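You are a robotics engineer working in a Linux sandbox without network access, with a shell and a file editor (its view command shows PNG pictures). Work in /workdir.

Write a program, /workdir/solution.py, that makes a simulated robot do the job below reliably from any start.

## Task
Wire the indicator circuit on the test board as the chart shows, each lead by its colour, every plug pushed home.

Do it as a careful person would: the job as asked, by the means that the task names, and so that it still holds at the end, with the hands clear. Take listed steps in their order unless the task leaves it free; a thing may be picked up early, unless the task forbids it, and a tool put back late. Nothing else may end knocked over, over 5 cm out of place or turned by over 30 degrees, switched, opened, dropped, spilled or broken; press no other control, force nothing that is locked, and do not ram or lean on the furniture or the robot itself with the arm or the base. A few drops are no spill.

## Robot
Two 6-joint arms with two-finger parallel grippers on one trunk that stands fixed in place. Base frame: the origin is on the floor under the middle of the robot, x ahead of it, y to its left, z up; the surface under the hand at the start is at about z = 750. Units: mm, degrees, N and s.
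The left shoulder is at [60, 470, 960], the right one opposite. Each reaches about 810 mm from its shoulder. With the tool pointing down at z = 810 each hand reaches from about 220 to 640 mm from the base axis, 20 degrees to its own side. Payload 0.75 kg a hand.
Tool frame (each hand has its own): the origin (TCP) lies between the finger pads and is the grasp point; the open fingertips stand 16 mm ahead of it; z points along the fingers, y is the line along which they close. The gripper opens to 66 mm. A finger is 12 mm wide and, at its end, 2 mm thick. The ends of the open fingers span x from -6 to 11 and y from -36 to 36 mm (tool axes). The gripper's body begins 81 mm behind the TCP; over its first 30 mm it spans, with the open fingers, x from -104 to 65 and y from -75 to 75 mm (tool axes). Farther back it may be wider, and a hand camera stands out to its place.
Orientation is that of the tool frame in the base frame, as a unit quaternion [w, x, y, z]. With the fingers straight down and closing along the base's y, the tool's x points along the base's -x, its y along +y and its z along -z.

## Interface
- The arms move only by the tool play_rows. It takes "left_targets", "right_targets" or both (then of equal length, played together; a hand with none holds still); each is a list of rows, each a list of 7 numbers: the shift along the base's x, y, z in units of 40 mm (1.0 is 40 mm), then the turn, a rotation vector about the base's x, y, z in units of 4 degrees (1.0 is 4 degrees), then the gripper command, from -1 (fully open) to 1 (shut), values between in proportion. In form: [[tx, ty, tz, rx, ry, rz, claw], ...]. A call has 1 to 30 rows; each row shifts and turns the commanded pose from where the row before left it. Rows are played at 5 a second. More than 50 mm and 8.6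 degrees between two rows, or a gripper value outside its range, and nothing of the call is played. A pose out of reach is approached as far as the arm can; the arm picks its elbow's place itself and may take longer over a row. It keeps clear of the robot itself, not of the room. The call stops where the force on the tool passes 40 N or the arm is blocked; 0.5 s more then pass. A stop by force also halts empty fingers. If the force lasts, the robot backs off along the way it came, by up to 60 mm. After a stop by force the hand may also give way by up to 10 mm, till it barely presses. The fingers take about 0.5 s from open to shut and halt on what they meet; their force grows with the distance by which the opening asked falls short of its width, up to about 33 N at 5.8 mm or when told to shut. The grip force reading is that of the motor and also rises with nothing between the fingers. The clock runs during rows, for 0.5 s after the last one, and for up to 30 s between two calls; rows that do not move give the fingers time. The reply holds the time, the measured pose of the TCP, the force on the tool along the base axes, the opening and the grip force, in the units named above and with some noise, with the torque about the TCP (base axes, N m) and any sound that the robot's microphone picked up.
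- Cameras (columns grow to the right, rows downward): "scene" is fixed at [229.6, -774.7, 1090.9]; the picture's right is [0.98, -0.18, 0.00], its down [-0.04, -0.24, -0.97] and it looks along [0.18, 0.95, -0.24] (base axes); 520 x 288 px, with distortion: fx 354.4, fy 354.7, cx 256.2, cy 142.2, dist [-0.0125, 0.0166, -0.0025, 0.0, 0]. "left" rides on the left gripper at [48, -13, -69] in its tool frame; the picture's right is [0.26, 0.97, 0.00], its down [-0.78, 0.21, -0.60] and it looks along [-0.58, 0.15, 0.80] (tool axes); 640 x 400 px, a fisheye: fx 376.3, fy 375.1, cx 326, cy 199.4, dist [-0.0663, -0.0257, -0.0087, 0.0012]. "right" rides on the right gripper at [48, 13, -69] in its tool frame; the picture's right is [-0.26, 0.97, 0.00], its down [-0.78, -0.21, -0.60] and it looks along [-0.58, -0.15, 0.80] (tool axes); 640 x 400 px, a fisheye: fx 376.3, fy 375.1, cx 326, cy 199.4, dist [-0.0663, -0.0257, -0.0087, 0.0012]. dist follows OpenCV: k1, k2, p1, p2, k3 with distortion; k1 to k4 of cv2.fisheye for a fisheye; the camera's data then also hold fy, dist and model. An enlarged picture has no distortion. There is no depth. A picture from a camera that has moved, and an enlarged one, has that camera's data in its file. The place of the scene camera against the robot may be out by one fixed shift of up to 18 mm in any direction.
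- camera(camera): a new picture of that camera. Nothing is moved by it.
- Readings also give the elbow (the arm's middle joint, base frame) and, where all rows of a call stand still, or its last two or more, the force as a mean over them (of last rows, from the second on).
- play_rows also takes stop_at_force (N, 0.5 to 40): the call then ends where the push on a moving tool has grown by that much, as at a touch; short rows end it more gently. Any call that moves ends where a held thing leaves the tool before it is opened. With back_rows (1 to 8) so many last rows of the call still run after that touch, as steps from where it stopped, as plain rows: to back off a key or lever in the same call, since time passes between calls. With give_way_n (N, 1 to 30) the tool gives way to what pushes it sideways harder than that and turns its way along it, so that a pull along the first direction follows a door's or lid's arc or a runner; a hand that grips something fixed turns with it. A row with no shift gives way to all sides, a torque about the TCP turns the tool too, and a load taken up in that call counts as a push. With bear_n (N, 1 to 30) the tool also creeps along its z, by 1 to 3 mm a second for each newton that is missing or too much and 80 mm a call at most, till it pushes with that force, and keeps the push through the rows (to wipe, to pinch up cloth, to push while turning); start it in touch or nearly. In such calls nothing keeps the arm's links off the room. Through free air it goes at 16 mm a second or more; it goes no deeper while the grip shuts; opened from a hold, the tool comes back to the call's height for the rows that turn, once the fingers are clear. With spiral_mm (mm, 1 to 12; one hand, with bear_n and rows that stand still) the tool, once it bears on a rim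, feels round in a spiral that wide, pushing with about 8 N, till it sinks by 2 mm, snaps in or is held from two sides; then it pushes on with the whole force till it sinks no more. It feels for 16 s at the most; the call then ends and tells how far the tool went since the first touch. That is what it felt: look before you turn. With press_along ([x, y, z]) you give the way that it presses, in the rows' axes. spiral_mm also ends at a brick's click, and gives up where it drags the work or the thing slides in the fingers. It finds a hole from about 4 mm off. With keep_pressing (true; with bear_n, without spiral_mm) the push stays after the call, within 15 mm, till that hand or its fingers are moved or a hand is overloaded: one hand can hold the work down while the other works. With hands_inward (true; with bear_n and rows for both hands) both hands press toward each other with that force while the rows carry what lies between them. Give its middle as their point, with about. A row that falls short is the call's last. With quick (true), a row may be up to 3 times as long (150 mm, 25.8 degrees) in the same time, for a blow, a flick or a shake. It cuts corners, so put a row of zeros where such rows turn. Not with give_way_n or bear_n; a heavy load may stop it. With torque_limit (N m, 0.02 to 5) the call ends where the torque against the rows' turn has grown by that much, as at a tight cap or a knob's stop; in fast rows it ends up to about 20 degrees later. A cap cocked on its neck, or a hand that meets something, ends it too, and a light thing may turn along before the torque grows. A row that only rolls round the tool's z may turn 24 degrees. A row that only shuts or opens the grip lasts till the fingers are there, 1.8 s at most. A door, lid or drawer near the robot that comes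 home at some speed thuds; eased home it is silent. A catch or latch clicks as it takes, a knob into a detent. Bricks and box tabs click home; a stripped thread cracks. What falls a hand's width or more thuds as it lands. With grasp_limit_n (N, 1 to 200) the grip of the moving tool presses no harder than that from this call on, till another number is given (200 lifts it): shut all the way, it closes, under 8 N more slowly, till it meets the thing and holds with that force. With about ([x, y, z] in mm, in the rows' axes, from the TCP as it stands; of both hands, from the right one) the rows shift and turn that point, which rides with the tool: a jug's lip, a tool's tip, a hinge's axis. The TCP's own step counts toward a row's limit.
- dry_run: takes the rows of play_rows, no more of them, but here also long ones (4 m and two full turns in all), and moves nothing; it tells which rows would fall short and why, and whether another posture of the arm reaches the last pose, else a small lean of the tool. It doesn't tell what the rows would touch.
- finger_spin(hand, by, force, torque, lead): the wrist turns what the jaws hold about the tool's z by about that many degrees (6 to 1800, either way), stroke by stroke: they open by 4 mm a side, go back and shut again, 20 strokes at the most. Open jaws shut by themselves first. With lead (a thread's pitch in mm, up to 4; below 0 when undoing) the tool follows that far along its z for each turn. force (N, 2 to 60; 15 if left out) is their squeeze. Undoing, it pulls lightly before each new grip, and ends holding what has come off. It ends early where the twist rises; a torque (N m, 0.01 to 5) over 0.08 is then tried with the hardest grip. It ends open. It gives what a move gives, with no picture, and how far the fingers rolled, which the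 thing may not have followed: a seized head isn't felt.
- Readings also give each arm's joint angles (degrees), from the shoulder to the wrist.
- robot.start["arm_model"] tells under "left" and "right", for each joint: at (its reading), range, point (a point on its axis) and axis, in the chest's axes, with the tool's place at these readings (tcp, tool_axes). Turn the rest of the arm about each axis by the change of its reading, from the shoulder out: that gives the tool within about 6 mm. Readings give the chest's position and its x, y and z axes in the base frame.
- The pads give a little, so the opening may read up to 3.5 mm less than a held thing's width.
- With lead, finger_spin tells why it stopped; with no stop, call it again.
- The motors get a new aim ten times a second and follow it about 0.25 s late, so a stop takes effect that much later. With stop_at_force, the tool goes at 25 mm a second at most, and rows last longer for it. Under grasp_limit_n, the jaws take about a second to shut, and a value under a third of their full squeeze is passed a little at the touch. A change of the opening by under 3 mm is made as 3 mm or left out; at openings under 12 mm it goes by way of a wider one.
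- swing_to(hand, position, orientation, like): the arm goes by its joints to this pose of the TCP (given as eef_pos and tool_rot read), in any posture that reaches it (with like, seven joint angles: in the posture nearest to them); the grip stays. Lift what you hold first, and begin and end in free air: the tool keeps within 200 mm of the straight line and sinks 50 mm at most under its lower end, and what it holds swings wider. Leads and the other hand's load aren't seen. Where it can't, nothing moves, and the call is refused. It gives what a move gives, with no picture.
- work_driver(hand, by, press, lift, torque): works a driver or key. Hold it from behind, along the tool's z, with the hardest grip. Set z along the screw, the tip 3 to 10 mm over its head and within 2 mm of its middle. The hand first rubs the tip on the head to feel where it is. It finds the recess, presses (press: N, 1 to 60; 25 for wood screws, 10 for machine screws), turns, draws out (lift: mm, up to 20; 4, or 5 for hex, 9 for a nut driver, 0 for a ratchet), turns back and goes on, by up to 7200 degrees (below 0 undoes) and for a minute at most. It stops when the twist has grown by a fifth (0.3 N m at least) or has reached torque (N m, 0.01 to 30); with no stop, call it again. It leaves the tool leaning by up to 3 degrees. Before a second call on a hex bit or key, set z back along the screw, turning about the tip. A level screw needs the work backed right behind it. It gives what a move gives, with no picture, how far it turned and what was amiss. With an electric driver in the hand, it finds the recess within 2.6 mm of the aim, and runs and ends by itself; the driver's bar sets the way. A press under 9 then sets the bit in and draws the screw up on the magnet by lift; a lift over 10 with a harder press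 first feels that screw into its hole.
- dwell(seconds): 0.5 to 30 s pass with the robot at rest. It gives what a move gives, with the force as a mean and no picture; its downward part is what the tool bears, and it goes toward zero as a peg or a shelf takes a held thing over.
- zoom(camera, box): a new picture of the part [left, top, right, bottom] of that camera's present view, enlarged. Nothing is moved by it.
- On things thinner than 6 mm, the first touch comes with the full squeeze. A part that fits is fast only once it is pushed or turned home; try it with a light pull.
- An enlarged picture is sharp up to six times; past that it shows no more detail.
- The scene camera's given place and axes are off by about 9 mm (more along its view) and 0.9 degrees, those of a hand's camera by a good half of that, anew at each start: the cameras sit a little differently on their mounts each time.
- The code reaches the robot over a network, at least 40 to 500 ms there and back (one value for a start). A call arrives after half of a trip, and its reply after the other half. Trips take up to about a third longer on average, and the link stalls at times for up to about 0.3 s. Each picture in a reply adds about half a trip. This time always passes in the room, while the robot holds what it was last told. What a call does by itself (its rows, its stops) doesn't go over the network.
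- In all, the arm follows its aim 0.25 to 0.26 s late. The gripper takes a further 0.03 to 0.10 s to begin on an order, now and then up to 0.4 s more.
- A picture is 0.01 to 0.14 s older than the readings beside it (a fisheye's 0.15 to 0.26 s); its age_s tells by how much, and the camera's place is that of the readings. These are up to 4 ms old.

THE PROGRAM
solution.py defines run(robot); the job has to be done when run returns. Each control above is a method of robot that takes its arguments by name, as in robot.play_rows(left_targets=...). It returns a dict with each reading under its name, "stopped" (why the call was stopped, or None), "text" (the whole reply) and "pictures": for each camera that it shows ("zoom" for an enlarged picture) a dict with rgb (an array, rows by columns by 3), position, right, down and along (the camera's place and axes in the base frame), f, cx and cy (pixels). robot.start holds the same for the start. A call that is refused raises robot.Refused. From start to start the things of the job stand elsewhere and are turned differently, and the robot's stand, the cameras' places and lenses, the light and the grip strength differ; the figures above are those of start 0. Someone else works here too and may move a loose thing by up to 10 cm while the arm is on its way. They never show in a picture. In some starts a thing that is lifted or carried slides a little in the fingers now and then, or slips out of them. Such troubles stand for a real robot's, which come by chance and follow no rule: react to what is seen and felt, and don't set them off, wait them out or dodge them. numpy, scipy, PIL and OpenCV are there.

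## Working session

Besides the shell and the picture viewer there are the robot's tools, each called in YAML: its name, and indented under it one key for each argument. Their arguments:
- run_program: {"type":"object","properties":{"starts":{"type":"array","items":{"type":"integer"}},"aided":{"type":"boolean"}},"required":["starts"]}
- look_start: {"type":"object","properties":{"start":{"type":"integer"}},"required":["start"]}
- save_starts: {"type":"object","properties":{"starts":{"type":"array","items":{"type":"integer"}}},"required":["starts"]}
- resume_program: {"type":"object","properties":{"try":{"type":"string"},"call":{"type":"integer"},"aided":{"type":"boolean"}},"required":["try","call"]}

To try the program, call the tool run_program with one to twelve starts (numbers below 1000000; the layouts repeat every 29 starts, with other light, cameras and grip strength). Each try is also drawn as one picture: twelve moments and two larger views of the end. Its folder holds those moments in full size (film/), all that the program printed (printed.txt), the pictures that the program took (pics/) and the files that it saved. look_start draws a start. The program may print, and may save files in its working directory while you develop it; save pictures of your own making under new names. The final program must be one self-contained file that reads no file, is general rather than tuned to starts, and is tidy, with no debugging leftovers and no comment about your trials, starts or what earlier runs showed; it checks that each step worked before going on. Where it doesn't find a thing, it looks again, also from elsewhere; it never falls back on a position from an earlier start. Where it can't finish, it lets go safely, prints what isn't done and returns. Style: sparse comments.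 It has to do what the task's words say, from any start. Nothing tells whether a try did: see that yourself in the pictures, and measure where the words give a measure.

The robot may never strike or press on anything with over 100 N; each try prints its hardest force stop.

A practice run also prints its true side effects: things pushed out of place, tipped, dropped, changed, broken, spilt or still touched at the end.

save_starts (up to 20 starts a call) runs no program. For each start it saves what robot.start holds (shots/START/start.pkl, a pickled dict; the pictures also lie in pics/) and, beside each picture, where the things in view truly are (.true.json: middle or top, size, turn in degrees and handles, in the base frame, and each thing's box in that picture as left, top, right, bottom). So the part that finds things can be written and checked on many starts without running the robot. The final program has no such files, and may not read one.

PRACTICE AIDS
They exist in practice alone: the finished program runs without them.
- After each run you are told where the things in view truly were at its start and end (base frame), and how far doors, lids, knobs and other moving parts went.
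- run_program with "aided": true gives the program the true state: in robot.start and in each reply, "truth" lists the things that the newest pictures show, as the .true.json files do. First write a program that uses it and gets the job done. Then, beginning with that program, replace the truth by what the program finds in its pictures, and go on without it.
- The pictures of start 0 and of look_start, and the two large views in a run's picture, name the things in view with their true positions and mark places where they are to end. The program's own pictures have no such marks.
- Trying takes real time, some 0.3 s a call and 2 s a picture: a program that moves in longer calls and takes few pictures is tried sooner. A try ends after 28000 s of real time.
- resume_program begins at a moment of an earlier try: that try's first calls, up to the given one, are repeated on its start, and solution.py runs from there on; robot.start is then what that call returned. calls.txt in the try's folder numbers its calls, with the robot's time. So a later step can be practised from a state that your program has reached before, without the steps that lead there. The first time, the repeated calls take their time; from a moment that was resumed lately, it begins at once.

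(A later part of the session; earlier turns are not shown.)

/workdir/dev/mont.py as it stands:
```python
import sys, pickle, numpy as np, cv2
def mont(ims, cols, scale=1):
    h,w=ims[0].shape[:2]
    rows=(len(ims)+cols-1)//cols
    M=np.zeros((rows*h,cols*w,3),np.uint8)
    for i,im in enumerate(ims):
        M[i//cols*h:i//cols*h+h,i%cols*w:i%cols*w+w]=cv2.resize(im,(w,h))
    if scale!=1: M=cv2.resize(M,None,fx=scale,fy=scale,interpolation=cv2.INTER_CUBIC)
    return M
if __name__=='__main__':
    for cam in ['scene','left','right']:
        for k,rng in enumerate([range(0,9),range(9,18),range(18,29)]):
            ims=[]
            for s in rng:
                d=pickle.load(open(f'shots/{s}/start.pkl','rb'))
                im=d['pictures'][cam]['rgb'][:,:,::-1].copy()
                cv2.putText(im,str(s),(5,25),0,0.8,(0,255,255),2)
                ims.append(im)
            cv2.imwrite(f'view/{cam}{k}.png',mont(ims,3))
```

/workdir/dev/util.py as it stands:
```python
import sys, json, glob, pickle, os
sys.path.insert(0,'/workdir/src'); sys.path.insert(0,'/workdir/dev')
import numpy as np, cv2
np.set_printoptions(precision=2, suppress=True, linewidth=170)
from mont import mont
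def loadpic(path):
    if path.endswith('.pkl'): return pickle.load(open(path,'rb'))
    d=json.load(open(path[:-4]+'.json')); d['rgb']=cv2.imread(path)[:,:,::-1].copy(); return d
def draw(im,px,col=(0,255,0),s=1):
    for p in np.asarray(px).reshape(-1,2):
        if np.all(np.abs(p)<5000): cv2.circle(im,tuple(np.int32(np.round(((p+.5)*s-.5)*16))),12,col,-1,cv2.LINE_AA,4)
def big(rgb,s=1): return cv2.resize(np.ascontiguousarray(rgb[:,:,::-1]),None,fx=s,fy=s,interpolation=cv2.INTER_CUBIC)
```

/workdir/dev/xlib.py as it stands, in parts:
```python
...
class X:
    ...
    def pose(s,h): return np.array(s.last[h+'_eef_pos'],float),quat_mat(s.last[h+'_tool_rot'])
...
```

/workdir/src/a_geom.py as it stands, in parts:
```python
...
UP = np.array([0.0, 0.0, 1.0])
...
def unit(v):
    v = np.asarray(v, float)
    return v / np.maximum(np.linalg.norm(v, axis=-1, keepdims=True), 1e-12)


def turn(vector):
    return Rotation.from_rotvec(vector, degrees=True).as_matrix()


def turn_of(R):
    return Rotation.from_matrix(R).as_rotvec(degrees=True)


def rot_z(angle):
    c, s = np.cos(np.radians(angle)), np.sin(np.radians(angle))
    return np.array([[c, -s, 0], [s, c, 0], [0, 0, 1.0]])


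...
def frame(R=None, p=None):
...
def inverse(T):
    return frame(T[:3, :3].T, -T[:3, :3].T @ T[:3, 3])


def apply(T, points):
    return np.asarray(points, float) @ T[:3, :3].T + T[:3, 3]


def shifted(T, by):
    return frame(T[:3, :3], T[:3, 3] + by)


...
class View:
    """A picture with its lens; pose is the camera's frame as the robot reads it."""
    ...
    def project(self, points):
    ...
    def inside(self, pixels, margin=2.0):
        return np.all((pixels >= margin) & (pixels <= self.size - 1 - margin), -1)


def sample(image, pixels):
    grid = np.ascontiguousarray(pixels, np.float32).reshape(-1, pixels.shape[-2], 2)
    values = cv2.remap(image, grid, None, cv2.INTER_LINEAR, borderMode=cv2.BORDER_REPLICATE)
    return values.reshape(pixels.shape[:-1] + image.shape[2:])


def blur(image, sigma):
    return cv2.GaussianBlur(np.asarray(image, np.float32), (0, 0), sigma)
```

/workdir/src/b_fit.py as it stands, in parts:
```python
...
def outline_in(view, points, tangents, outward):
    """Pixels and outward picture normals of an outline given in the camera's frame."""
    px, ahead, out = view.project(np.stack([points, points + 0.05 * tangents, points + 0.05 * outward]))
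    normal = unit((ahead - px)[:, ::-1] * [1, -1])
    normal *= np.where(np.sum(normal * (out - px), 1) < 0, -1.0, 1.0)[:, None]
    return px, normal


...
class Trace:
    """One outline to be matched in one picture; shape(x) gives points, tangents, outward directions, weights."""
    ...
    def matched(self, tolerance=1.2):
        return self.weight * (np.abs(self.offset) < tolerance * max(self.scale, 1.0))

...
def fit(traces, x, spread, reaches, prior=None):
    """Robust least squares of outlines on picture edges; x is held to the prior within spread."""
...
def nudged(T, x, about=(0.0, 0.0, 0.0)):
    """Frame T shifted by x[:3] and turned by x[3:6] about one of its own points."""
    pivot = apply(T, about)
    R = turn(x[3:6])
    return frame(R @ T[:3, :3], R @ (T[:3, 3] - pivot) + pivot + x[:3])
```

View /workdir/view/a.png

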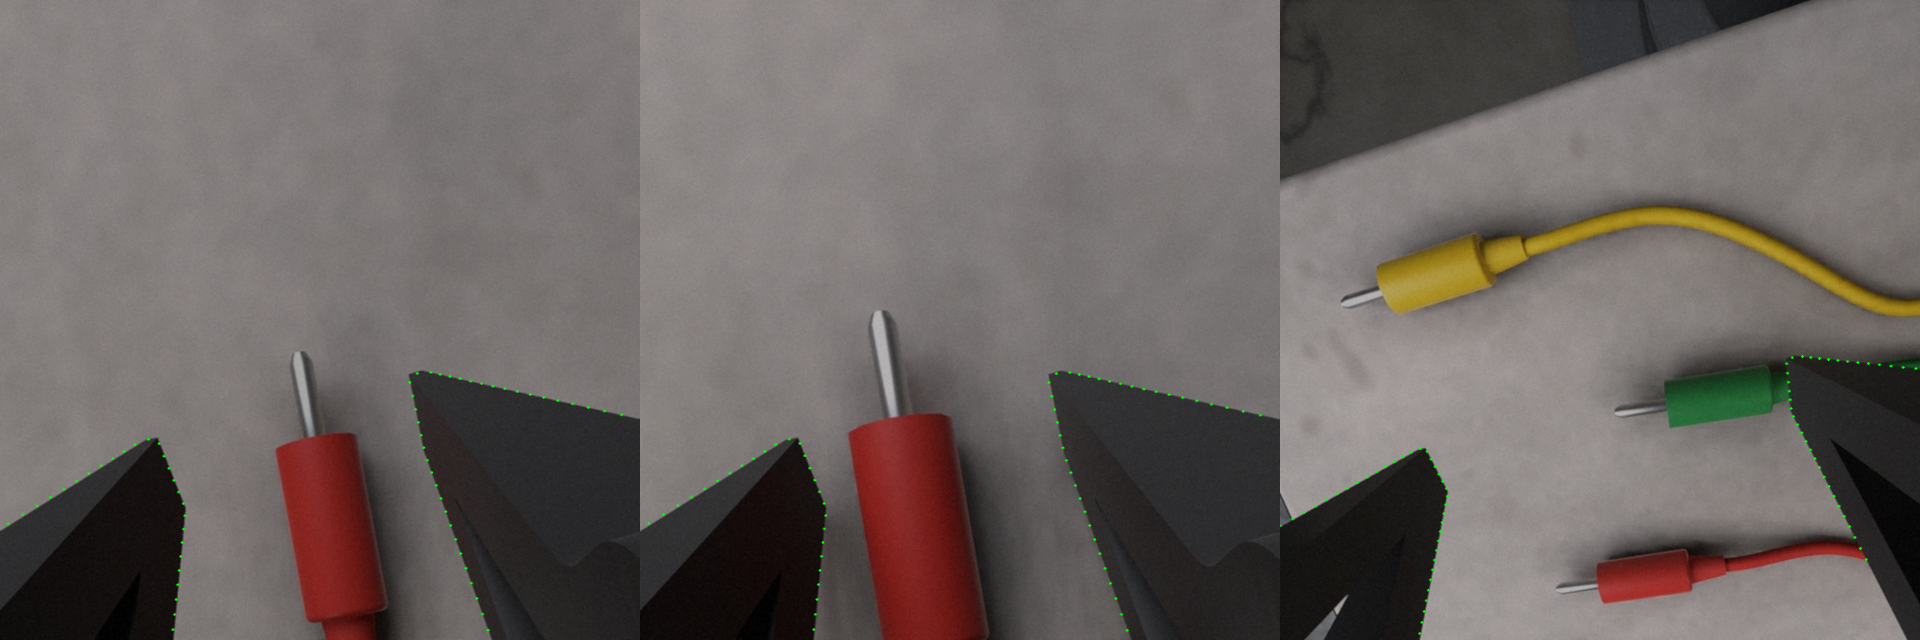

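```bash
cd /workdir; cat > src/c_board.py <<'E'
from b_fit import *

# ---------------------------------------------------------------- the fingers in the hand camera

# Outline of the +y finger near its end in the tool frame, y counted from its pad.
FINGER_EDGE = np.array([[14.4, 15.9, -14], [8.6, 1.8, 16], [8.6, -0.2, 16], [-1.4, -0.2, 16], [-12.1, 3.0, -14]])
FINGER_ROOT = np.array([[29, 1, -36], [29, 25, -36], [29, 1, -58], [29, 29, -58], [-24, 5, -44], [-24, 27, -50]])


def finger_outline(width):
    points, tangents, outward = [], [], []
    for side in (1, -1):
        corners = (FINGER_EDGE + [0, width / 2, 0]) * [1, side, 1]
        for i, count, out in ((0, 16, (1, side, 0)), (2, 6, (0, -side, 0)), (3, 16, (0, -side, 0))):
            edge = corners[i + 1] - corners[i]
            points.append(corners[i] + (np.arange(count)[:, None] + 0.5) / count * edge)
            tangents.append(np.tile(unit(edge), (count, 1)))
            outward.append(np.tile(out, (count, 1)))
    return [np.concatenate(part).astype(float) for part in (points, tangents, outward)]


def finger_mask(view, mount, width, margin=4):
    """Where the fingers hide the scene; mount is the camera's frame in the tool frame."""
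    mask = np.zeros(view.rgb.shape[:2], np.uint8)
    corners = np.concatenate([FINGER_EDGE, FINGER_ROOT]) + [0, width / 2, 0]
    share = np.linspace(0, 1, 5)[:, None, None, None]
    body = (share * corners[:, None] + (1 - share) * corners[None]).reshape(-1, 3)
    for side in (1, -1):
        px = view.project(apply(inverse(mount), body * [1, side, 1]))
        cv2.fillConvexPoly(mask, cv2.convexHull(np.clip(px, -8000, 8000).astype(np.int32)), 1)
    size = 2 * int(margin * view.focal[0] / 376) + 1
    return cv2.dilate(mask, np.ones((size, size), np.uint8)).astype(np.float32)


def fit_mount(views, mount):
    """The camera's true frame in the tool frame, from the fingers' outlines in (view, opening) pairs."""
    traces = []
    for view, width in views:
        points, tangents, outward = finger_outline(width)

        def shape(x, points=points, tangents=tangents, outward=outward):
            T = inverse(shifted(mount, mount[:3, :3] @ x))
            return apply(T, points), tangents @ T[:3, :3].T, outward @ T[:3, :3].T, np.ones(len(points))

        dark = -np.log(blur(view.rgb.max(2), 0.8) + 25)
        traces.append(Trace(view, dark, shape, 0.25, scale=view.focal[0] / 376))
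    grid = np.stack(np.meshgrid(np.arange(-11, 11.1), np.arange(-11, 11.1), np.arange(-18, 18.1, 2)), -1).reshape(-1, 3)
    merit = np.zeros(len(grid))
    for trace in traces:
        points, tangents, outward, _ = (part[::2] for part in trace.shape(np.zeros(3)))
        normal = outline_in(trace.view, points, tangents, outward)[1] * 4 * trace.scale
        px = trace.view.project(points - grid[:, None])
        merit += np.clip(sample(trace.image, px - normal) - sample(trace.image, px + normal), -0.5, 0.5).mean(1)
    x, _ = fit(traces, grid[merit.argmax()], [8, 8, 12], [5, 3, 2, 1.5])
    return shifted(mount, mount[:3, :3] @ x), min(trace.share() for trace in traces)


# ---------------------------------------------------------------- the test board

# Board frame: origin amid the row of sockets on the white tops, x toward the chart, y to the left.
TOP_WIDTH, TOP_DEPTH, TOP_PLATE, PITCH, PAIR, RING = 87.5, 52.6, 1.0, 106.0, 44.0, 6.15
SOCKET_HEIGHT = 788.0
MODULES = np.array([1.5, 0.5, -0.5, -1.5]) * PITCH
SOCKETS = np.array([[0.0, y + side * PAIR / 2, 0.0] for y in MODULES for side in (1, -1)])


def board_outline():
    points, outward, ring = [], [], []
    for y in MODULES:
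        for normal, half, other, count in (((1, 0, 0), TOP_DEPTH, TOP_WIDTH, 22), ((0, 1, 0), TOP_WIDTH, TOP_DEPTH, 14)):
            for n in (np.array(normal, float), -np.array(normal, float)):
                along = np.linspace(-1, 1, count)[:, None] * (other / 2 - 3) * np.cross(UP, n)
                points.append([0, y, 0] + n * half / 2 + along)
                outward.append(np.tile(n, (count, 1)))
                ring += [-1] * count
    angles = np.linspace(0, 2 * np.pi, 24, endpoint=False)
    radial = np.stack([np.cos(angles), np.sin(angles), 0 * angles], 1)
    for index, socket in enumerate(SOCKETS):
        points.append(socket + RING * radial)
        outward.append(-radial)
        ring += [index] * len(angles)
    return np.concatenate(points), np.concatenate(outward), np.array(ring)


BOARD_POINTS, BOARD_OUTWARD, BOARD_RING = board_outline()


def board_shape(T, taken=()):
    """The white tops' rims and the free sockets' rings, for the board at T in the camera's frame."""
    facing = np.sum((inverse(T)[:3, 3] - BOARD_POINTS) * BOARD_OUTWARD, 1) > 0
    points = BOARD_POINTS - np.outer(facing & (BOARD_RING < 0), TOP_PLATE * UP)
    R = T[:3, :3]
    return apply(T, points), np.cross(UP, BOARD_OUTWARD) @ R.T, BOARD_OUTWARD @ R.T, 1.0 - np.isin(BOARD_RING, taken)


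def board_pattern(yaw, cell):
    x, y = np.meshgrid(np.arange(-110, 110.1, cell), np.arange(-230, 230.1, cell), indexing="ij")
    u, v = (np.stack([x, y, 0 * x], -1) @ rot_z(yaw))[..., :2].transpose(2, 0, 1)
    v = np.abs(v[..., None] - MODULES).min(-1)
    depth = np.minimum(TOP_DEPTH / 2 - np.abs(u), TOP_WIDTH / 2 - v)
    ring = np.hypot(u, v - PAIR / 2)
    lettered = ((u < -10) & (v < 25) & (depth > 2)) | ((u > 10) & (np.abs(v - PAIR / 2) < 11))
    white = (depth > 0) & ~lettered & (ring > RING)
    dark = ((depth < 0) & (depth > -9)) * 1.0 + (ring < RING) * 3.0
    return (white / white.sum() - dark / dark.sum()).astype(np.float32)


def whiteness(view):
    return blur(view.rgb.min(2), 0.7)


def board_candidates(view, hidden, T, reach, yaws, heights, count):
    """Coarse matches of the board's pattern round the guess T (in the camera's frame), best first."""
    cell = 2.0
    x, y = np.meshgrid(np.arange(-110 - reach[0], 110.1 + reach[0], cell),
                       np.arange(-230 - reach[1], 230.1 + reach[1], cell), indexing="ij")
    white = blur(view.rgb.min(2), 1.2 * view.focal[0] / 376)
    patterns = [board_pattern(yaw, cell) for yaw in yaws]
    found = []
    for z in heights:
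        px = view.project(apply(T, np.stack([x, y, z + 0 * x], -1)))
        seen = view.inside(px) & (sample(hidden, px) < 0.5)
        if seen.sum() < 200:
            continue
        plan = sample(white, px)
        level = np.percentile(plan[seen], 90)
        plan = (np.clip((plan / (level + 1) - 0.6) / 0.25, -1, 1) * seen).astype(np.float32)
        for yaw, pattern in zip(yaws, patterns):
            merit = cv2.matchTemplate(plan, pattern, cv2.TM_CCORR)
            for i, j in np.argwhere(merit == cv2.dilate(merit, np.ones((15, 15)))):
                found.append((merit[i, j], i * cell - reach[0], j * cell - reach[1], z, yaw))
    chosen = []
    for _, *place, yaw in sorted(found, reverse=True):
        if all(np.hypot(place[0] - other[0], place[1] - other[1]) > 12 for other, _ in chosen):
            chosen.append((place, yaw))
        if len(chosen) == count:
            break
    return [T @ frame(rot_z(yaw), place) for place, yaw in chosen]


def fit_board(shots, T, spread, reaches, taken=()):
    """Refines the board's frame T in (view, hidden) pairs from one camera place: frame, traces, information."""
    def shape(x):
        return board_shape(nudged(T, x, pivot), taken)

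    gaze = unit(apply(T, SOCKETS))[:, 2]
    pivot = SOCKETS[gaze.argmax()]
    traces = []
    for view, hidden in shots:
        image = whiteness(view)
        traces.append(Trace(view, image, shape, 0.15 * np.percentile(image, 95), scale=view.focal[0] / 376, hidden=hidden))
    x, information = fit(traces, np.zeros(6), np.repeat(spread, 3), reaches)
    return nudged(T, x, pivot), traces, information
E
cat > dev/t_board0.py <<'E'
from util import *; from c_board import *
import time
def tool_of(st,h):
    q=st[h+'_tool_rot']; return frame(Rotation.from_quat([*q[1:],q[0]]).as_matrix(),st[h+'_eef_pos'])
def find(v,hid,guess,reach=(80,140),yaws=range(-12,13,3),heights=(-10,0,10,20)):
    best=None
    for T in board_candidates(v,hid,inverse(v.pose)@guess,reach,yaws,heights,4):
        T,tr,I=fit_board([(v,hid)],T,[10,3],[8,5,3,2,1.5]); t=tr[0]
        sc=t.matched().sum()-0.5*t.seen.sum()
        if best is None or sc>best[0]: best=(sc,T,t)
    return best
if __name__=='__main__':
  ims=[]
  for s in range(29):
    d=pickle.load(open(f'shots/{s}/start.pkl','rb')); o=''
    for h in ('left','right'):
        v=View(d['pictures'][h]); w=d[h+'_gripper_width']; t0=time.time()
        M,sh=fit_mount([(v,w)],inverse(tool_of(d,h))@v.pose); hid=finger_mask(v,M,w)
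        v.pose=tool_of(d,h)@M
        sc,T,t=find(v,hid,frame(turn([0,2.5,0]),[520,0,790])); B=v.pose@T
        o+=f' | {sh:.2f} {t.seen.sum():.0f} {t.share():.2f} {B[:3,3].round(0)} {turn_of(B[:3,:3]).round(1)}'
        if s<3:
            im=big(v.rgb); im[hid>0,0]+=40; draw(im,t.px); ims.append(im)
    print(s,o,round(time.time()-t0,1))
  cv2.imwrite('view/a.png',mont(ims,3))
E
python3 dev/t_board0.py | sed 's/  */ /g'
```

```text
0 | 0.88 234 0.90 [490. -21. 806.] [-0.6 0.6 -2.3] | 0.64 156 0.79 [500. -50. 809.] [-0.3 1.8 0.1] 0.4
1 | 0.89 124 0.96 [498. 19. 817.] [-1.2 0.1 -2.8] | 0.64 177 0.80 [497. 6. 808.] [-2.3 -0.1 2.3] 0.4
2 | 0.97 222 0.82 [467. 44. 796.] [-2.6 5.5 1.1] | 0.69 194 0.80 [511. 53. 806.] [-0.5 -1.8 -0.6] 0.4
3 | 0.92 267 0.86 [511. 27. 812.] [ 0.2 -3.2 1. ] | 0.72 169 0.85 [500. 29. 801.] [-0.1 1. -3.1] 0.4
4 | 0.86 206 0.86 [519. -28. 817.] [-0.9 -5. -0.4] | 0.68 183 0.78 [505. -37. 818.] [-1. -4.4 1.2] 0.4
5 | 0.91 175 0.85 [521. -20. 817.] [ 1.2 -6.3 -2.7] | 0.87 240 0.82 [525. -54. 812.] [-5.1 -5.8 1.5] 0.4
6 | 0.79 189 0.87 [520. -20. 811.] [ 0.9 -4.4 1.1] | 0.79 170 0.87 [525. -48. 802.] [-4.3 -1.9 -4.6] 0.4
7 | 0.69 167 0.84 [504. -36. 811.] [ 0.6 -4.7 -5.6] | 0.68 210 0.83 [526. -65. 825.] [ 1. -5.1 -0.4] 0.4
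8 | 0.89 138 0.89 [502. -39. 830.] [-3.4 -1.4 0.5] | 0.44 113 0.98 [499. -24. 826.] [ 0.3 -0.5 1.6] 0.4
9 | 0.90 180 0.86 [484. -61. 802.] [-1.2 -0.3 -3.2] | 0.86 168 0.83 [498. -26. 801.] [-1.4 -0.1 -3.3] 0.4
10 | 0.81 216 0.88 [501. -29. 810.] [0.2 0.1 3.5] | 0.73 183 0.81 [502. -21. 808.] [-0.1 -3.1 2.3] 0.4
11 | 0.83 208 0.86 [494. 38. 804.] [ 0. -0.9 -4.3] | 0.83 221 0.87 [500. 23. 805.] [ 2. 2.1 -4.2] 0.4
12 | 0.94 209 0.86 [515. -29. 813.] [ 2.6 -6.4 -6.8] | 0.71 178 0.84 [530. -32. 808.] [-3.9 -3.7 -4.2] 0.4
13 | 0.80 244 0.87 [502. -30. 820.] [-2.1 -1.7 0.6] | 0.66 240 0.86 [510. -21. 816.] [-3.1 -4.3 4.9] 0.4
14 | 0.75 239 0.84 [504. 67. 813.] [-1.3 -1.6 0.9] | 0.72 175 0.82 [515. 56. 804.] [-2.3 -2.5 -2.5] 0.4
15 | 0.67 207 0.87 [514. -5. 805.] [ 1.5 -2.2 0.7] | 0.73 128 0.93 [482. -17. 824.] [2.5 2.1 0.8] 0.3
16 | 0.87 177 0.84 [517. -18. 812.] [-0.4 -4. 1.3] | 0.67 220 0.83 [515. -47. 816.] [-0.8 -3.3 0.1] 0.4
17 | 0.79 175 0.85 [510. -66. 804.] [ 0.9 -2. -0.6] | 0.69 252 0.79 [ 492. -105. 798.] [-1.3 1.4 -7. ] 0.4
18 | 0.97 282 0.85 [499. -52. 799.] [-0. 0.6 4.1] | 0.26 180 0.86 [530. -76. 816.] [-1. -4.2 -1.6] 0.4
19 | 0.73 246 0.83 [504. -29. 818.] [-1.1 -2.3 0.1] | 0.79 232 0.83 [512. -51. 811.] [-0.6 -2.8 -2.1] 0.5
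20 | 0.97 181 0.85 [510. -26. 809.] [ 0.4 -3. -2.2] | 0.86 229 0.84 [509. -37. 811.] [-1.2 -2.8 1.1] 0.4
21 | 0.94 240 0.87 [503. -42. 819.] [-1.5 -3.5 -3.4] | 0.71 181 0.84 [517. -31. 815.] [-1.9 -4.5 -0.2] 0.3
22 | 0.64 182 0.86 [ 504. -116. 799.] [ 0.7 -0.1 -1.7] | 0.75 170 0.98 [ 513. -111. 835.] [ 2.7 -0.6 -2.3] 0.4
23 | 0.69 153 0.86 [525. -33. 815.] [ 2.3 -3.3 5.3] | 0.59 164 0.97 [490. -28. 814.] [ 1.7 4.4 -2.8] 0.4
24 | 0.82 185 0.89 [ 494. -123. 805.] [-0.1 -0.2 -2.1] | 0.64 136 0.88 [ 507. -124. 825.] [ 0.8 -0.9 -2.6] 0.4
25 | 0.84 195 0.85 [494. -30. 805.] [-2.8 1.2 0.5] | 0.43 178 0.82 [504. -52. 799.] [-2.9 -0.4 -0.4] 0.5
26 | 0.82 201 0.85 [526. -54. 807.] [ 0.9 -2.8 4.8] | 0.96 254 0.87 [ 512. -118. 813.] [-2.7 -1.5 -3.4] 0.4
27 | 0.86 221 0.90 [494. 64. 814.] [-1.7 -1.9 -1.2] | 0.91 181 0.88 [514. 40. 792.] [-1.3 2.3 -8.6] 0.4
28 | 0.95 158 0.84 [506. -71. 803.] [-1.1 -0.2 1.7] | 0.71 208 0.88 [512. -90. 809.] [-1.8 -2.3 -0.7] 0.4
```

View /workdir/view/a.png

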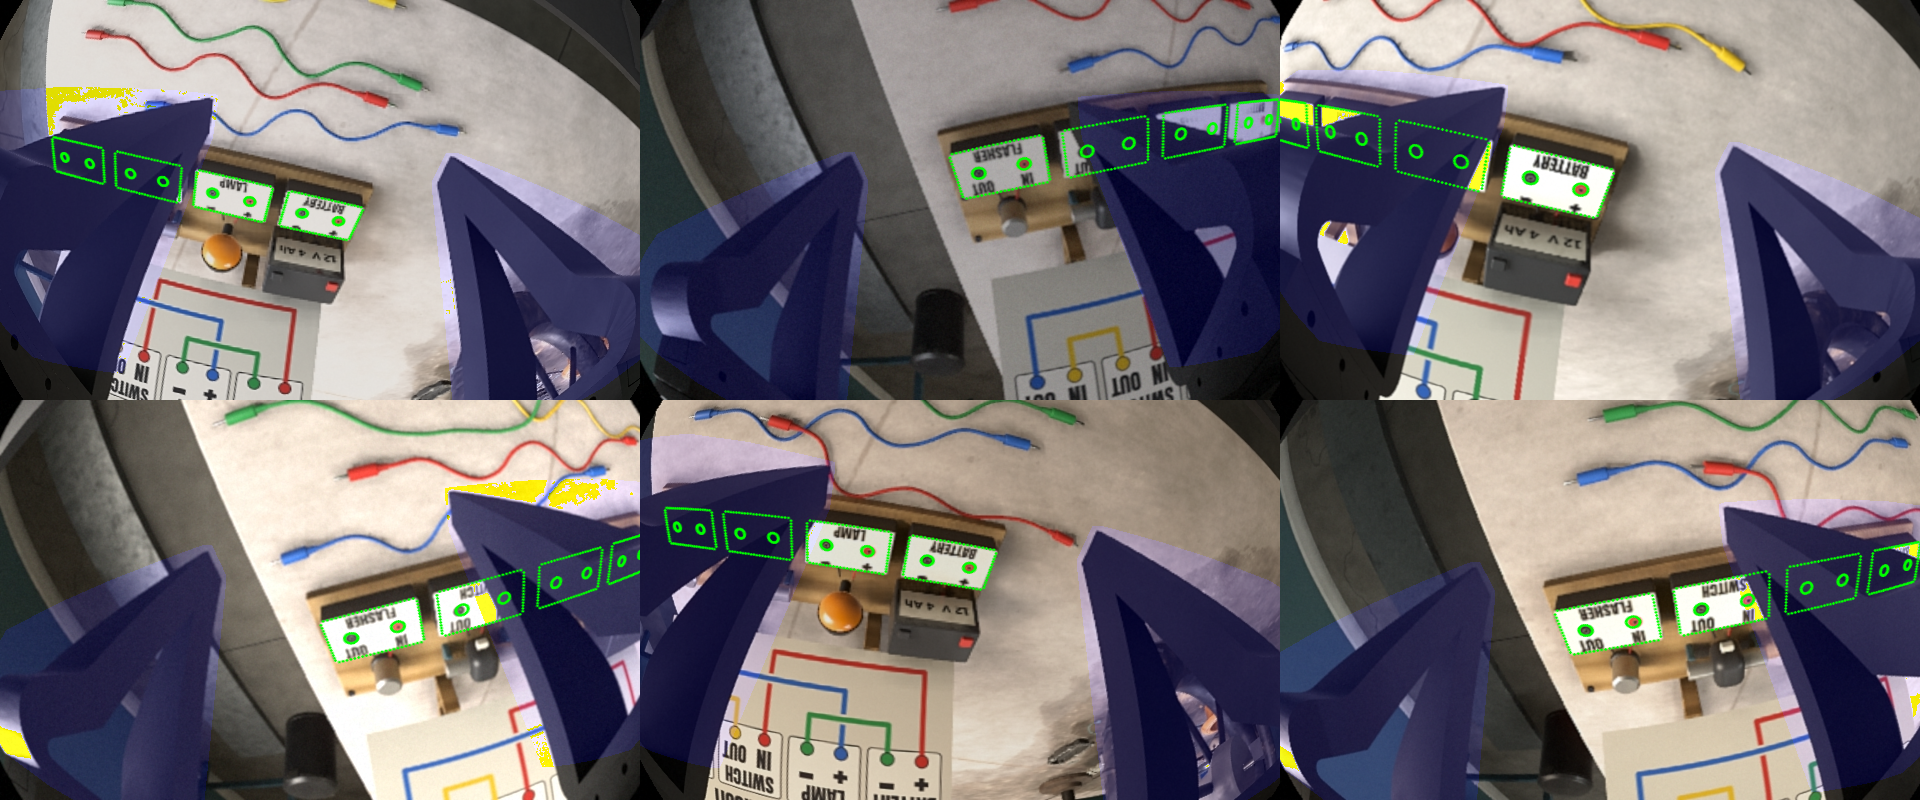

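```bash
cd /workdir; sed -i 's/^FINGER_ROOT = .*/FINGER_ROOT = np.array([[26, 1, -37], [24, 22, -38], [25, 1, -56], [22, 27, -56], [-24, 6, -44], [-24, 25, -50]])/' src/c_board.py
python3 - <<'E'
import sys; sys.path.insert(0,'dev')
from util import *
from collections import defaultdict
D=defaultdict(list); W=[]; crops=[]
for s in range(29):
  for h in ('left','right'):
    im=cv2.imread(f'shots/{s}/pics/000_{h}.png'); hsv=cv2.cvtColor(im.astype(np.float32),cv2.COLOR_BGR2HSV)
    for t in json.load(open(f'shots/{s}/pics/000_{h}.true.json'))['things']:
        if 'plug' not in t['name']: continue
        l,u,r,b=t['box']
        if l<5 or u<3 or r>635 or b>395: continue
        c=hsv[u:b,l:r].reshape(-1,3); ch=c[:,1]*c[:,2]; k=ch>0.7*ch.max()
        if ch.max()<30 or k.sum()<40: continue
        H=(np.median((c[k,0]+60)%360)-60); D[t['name']].append([H,np.median(c[k,1]),np.median(c[k,2]),s])
        bg=im[u:b,l:r].reshape(-1,3)[ch<0.3*ch.max()]
        if len(bg)>20: W.append(np.percentile(bg,80,axis=0))
for k,v in D.items():
    v=np.array(v); print(k,len(v)); print(np.percentile(v[:,:3],[0,3,10,50,90,97,100],axis=0).T)
W=np.array(W); print(np.percentile(W[:,1],[0,5,50,95,100]),np.percentile(W[:,2]/W[:,1],[0,5,50,95,100]),np.percentile(W[:,0]/W[:,1],[0,5,50,95,100]))
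im=cv2.imread('shots/2/pics/000_left.png'); hsv=cv2.cvtColor(im.astype(np.float32),cv2.COLOR_BGR2HSV); print('wood',hsv[113,280],hsv[195,235],'lamp',hsv[222,200],'table',hsv[60,500])
im=cv2.imread('shots/1/pics/000_left.png'); hsv=cv2.cvtColor(im.astype(np.float32),cv2.COLOR_BGR2HSV); print('wood',hsv[137,300],hsv[225,195],'table',hsv[60,500])
E
```

```text
Traceback (most recent call last):
  File "<stdin>", line 10, in <module>
KeyError: 'box'
```

```bash
cd /workdir; python3 - <<'E'
import sys; sys.path.insert(0,'dev')
from util import *
from collections import defaultdict
D=defaultdict(list); W=[]; crops=[]
for s in range(29):
  for h in ('left','right'):
    im=cv2.imread(f'shots/{s}/pics/000_{h}.png'); hsv=cv2.cvtColor(im.astype(np.float32),cv2.COLOR_BGR2HSV)
    for t in json.load(open(f'shots/{s}/pics/000_{h}.true.json'))['things']:
        if 'plug' not in t['name'] or 'box' not in t: continue
        l,u,r,b=t['box']
        if l<5 or u<3 or r>635 or b>395: continue
        c=hsv[u:b,l:r].reshape(-1,3); ch=c[:,1]*c[:,2]; k=ch>0.7*ch.max()
        if ch.max()<30 or k.sum()<40: continue
        H=(np.median((c[k,0]+60)%360)-60); D[t['name']].append([H,np.median(c[k,1]),np.median(c[k,2]),s])
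        bg=im[u:b,l:r].reshape(-1,3)[ch<0.3*ch.max()]
        if len(bg)>20: W.append(np.percentile(bg,80,axis=0))
for k,v in D.items():
    v=np.array(v); print(k,len(v)); print(np.percentile(v[:,:3],[0,3,10,50,90,97,100],axis=0).T)
W=np.array(W); print(np.percentile(W[:,1],[0,5,50,95,100]),np.percentile(W[:,2]/W[:,1],[0,5,50,95,100]),np.percentile(W[:,0]/W[:,1],[0,5,50,95,100]))
im=cv2.imread('shots/2/pics/000_left.png'); hsv=cv2.cvtColor(im.astype(np.float32),cv2.COLOR_BGR2HSV); print('wood',hsv[113,280],hsv[195,235],'lamp',hsv[222,200],'table',hsv[60,500])
im=cv2.imread('shots/1/pics/000_left.png'); hsv=cv2.cvtColor(im.astype(np.float32),cv2.COLOR_BGR2HSV); print('wood',hsv[137,300],hsv[225,195],'table',hsv[60,500])
E
```

```text
red plug 95
[[  0.56   1.85   2.11   3.33   5.05   5.33   7.28]
 [  0.57   0.58   0.61   0.71   0.74   0.76   0.78]
 [145.   167.46 178.7  203.   234.6  244.54 249.  ]]
blue plug 88
[[216.52 216.9  217.56 218.94 220.65 221.27 222.59]
 [  0.5    0.52   0.55   0.67   0.7    0.71   0.73]
 [120.5  151.27 163.35 194.   226.65 238.19 245.  ]]
green plug 58
[[  7.29  24.47 118.95 130.51 135.53 136.7  137.65]
 [  0.26   0.39   0.42   0.56   0.6    0.62   0.62]
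 [ 97.   126.52 139.   160.   201.9  222.33 238.  ]]
yellow plug 26
[[ 44.08  44.23  44.63  46.95  51.58  52.76  53.96]
 [  0.56   0.58   0.64   0.74   0.78   0.79   0.79]
 [185.   186.5  201.   233.75 253.   255.   255.  ]]
[ 93.   131.01 185.2  242.85 255.  ] [0.99 1.01 1.06 1.11 1.18] [0.8  0.89 0.95 1.01 1.06]
wood [28.97  0.59 99.  ] [31.3   0.59 78.  ] lamp [ 31.71   0.89 217.  ] table [ 30.     0.21 155.  ]
wood [ 34.58   0.46 129.  ] [ 33.21   0.48 116.  ] table [ 33.33   0.09 190.  ]
```

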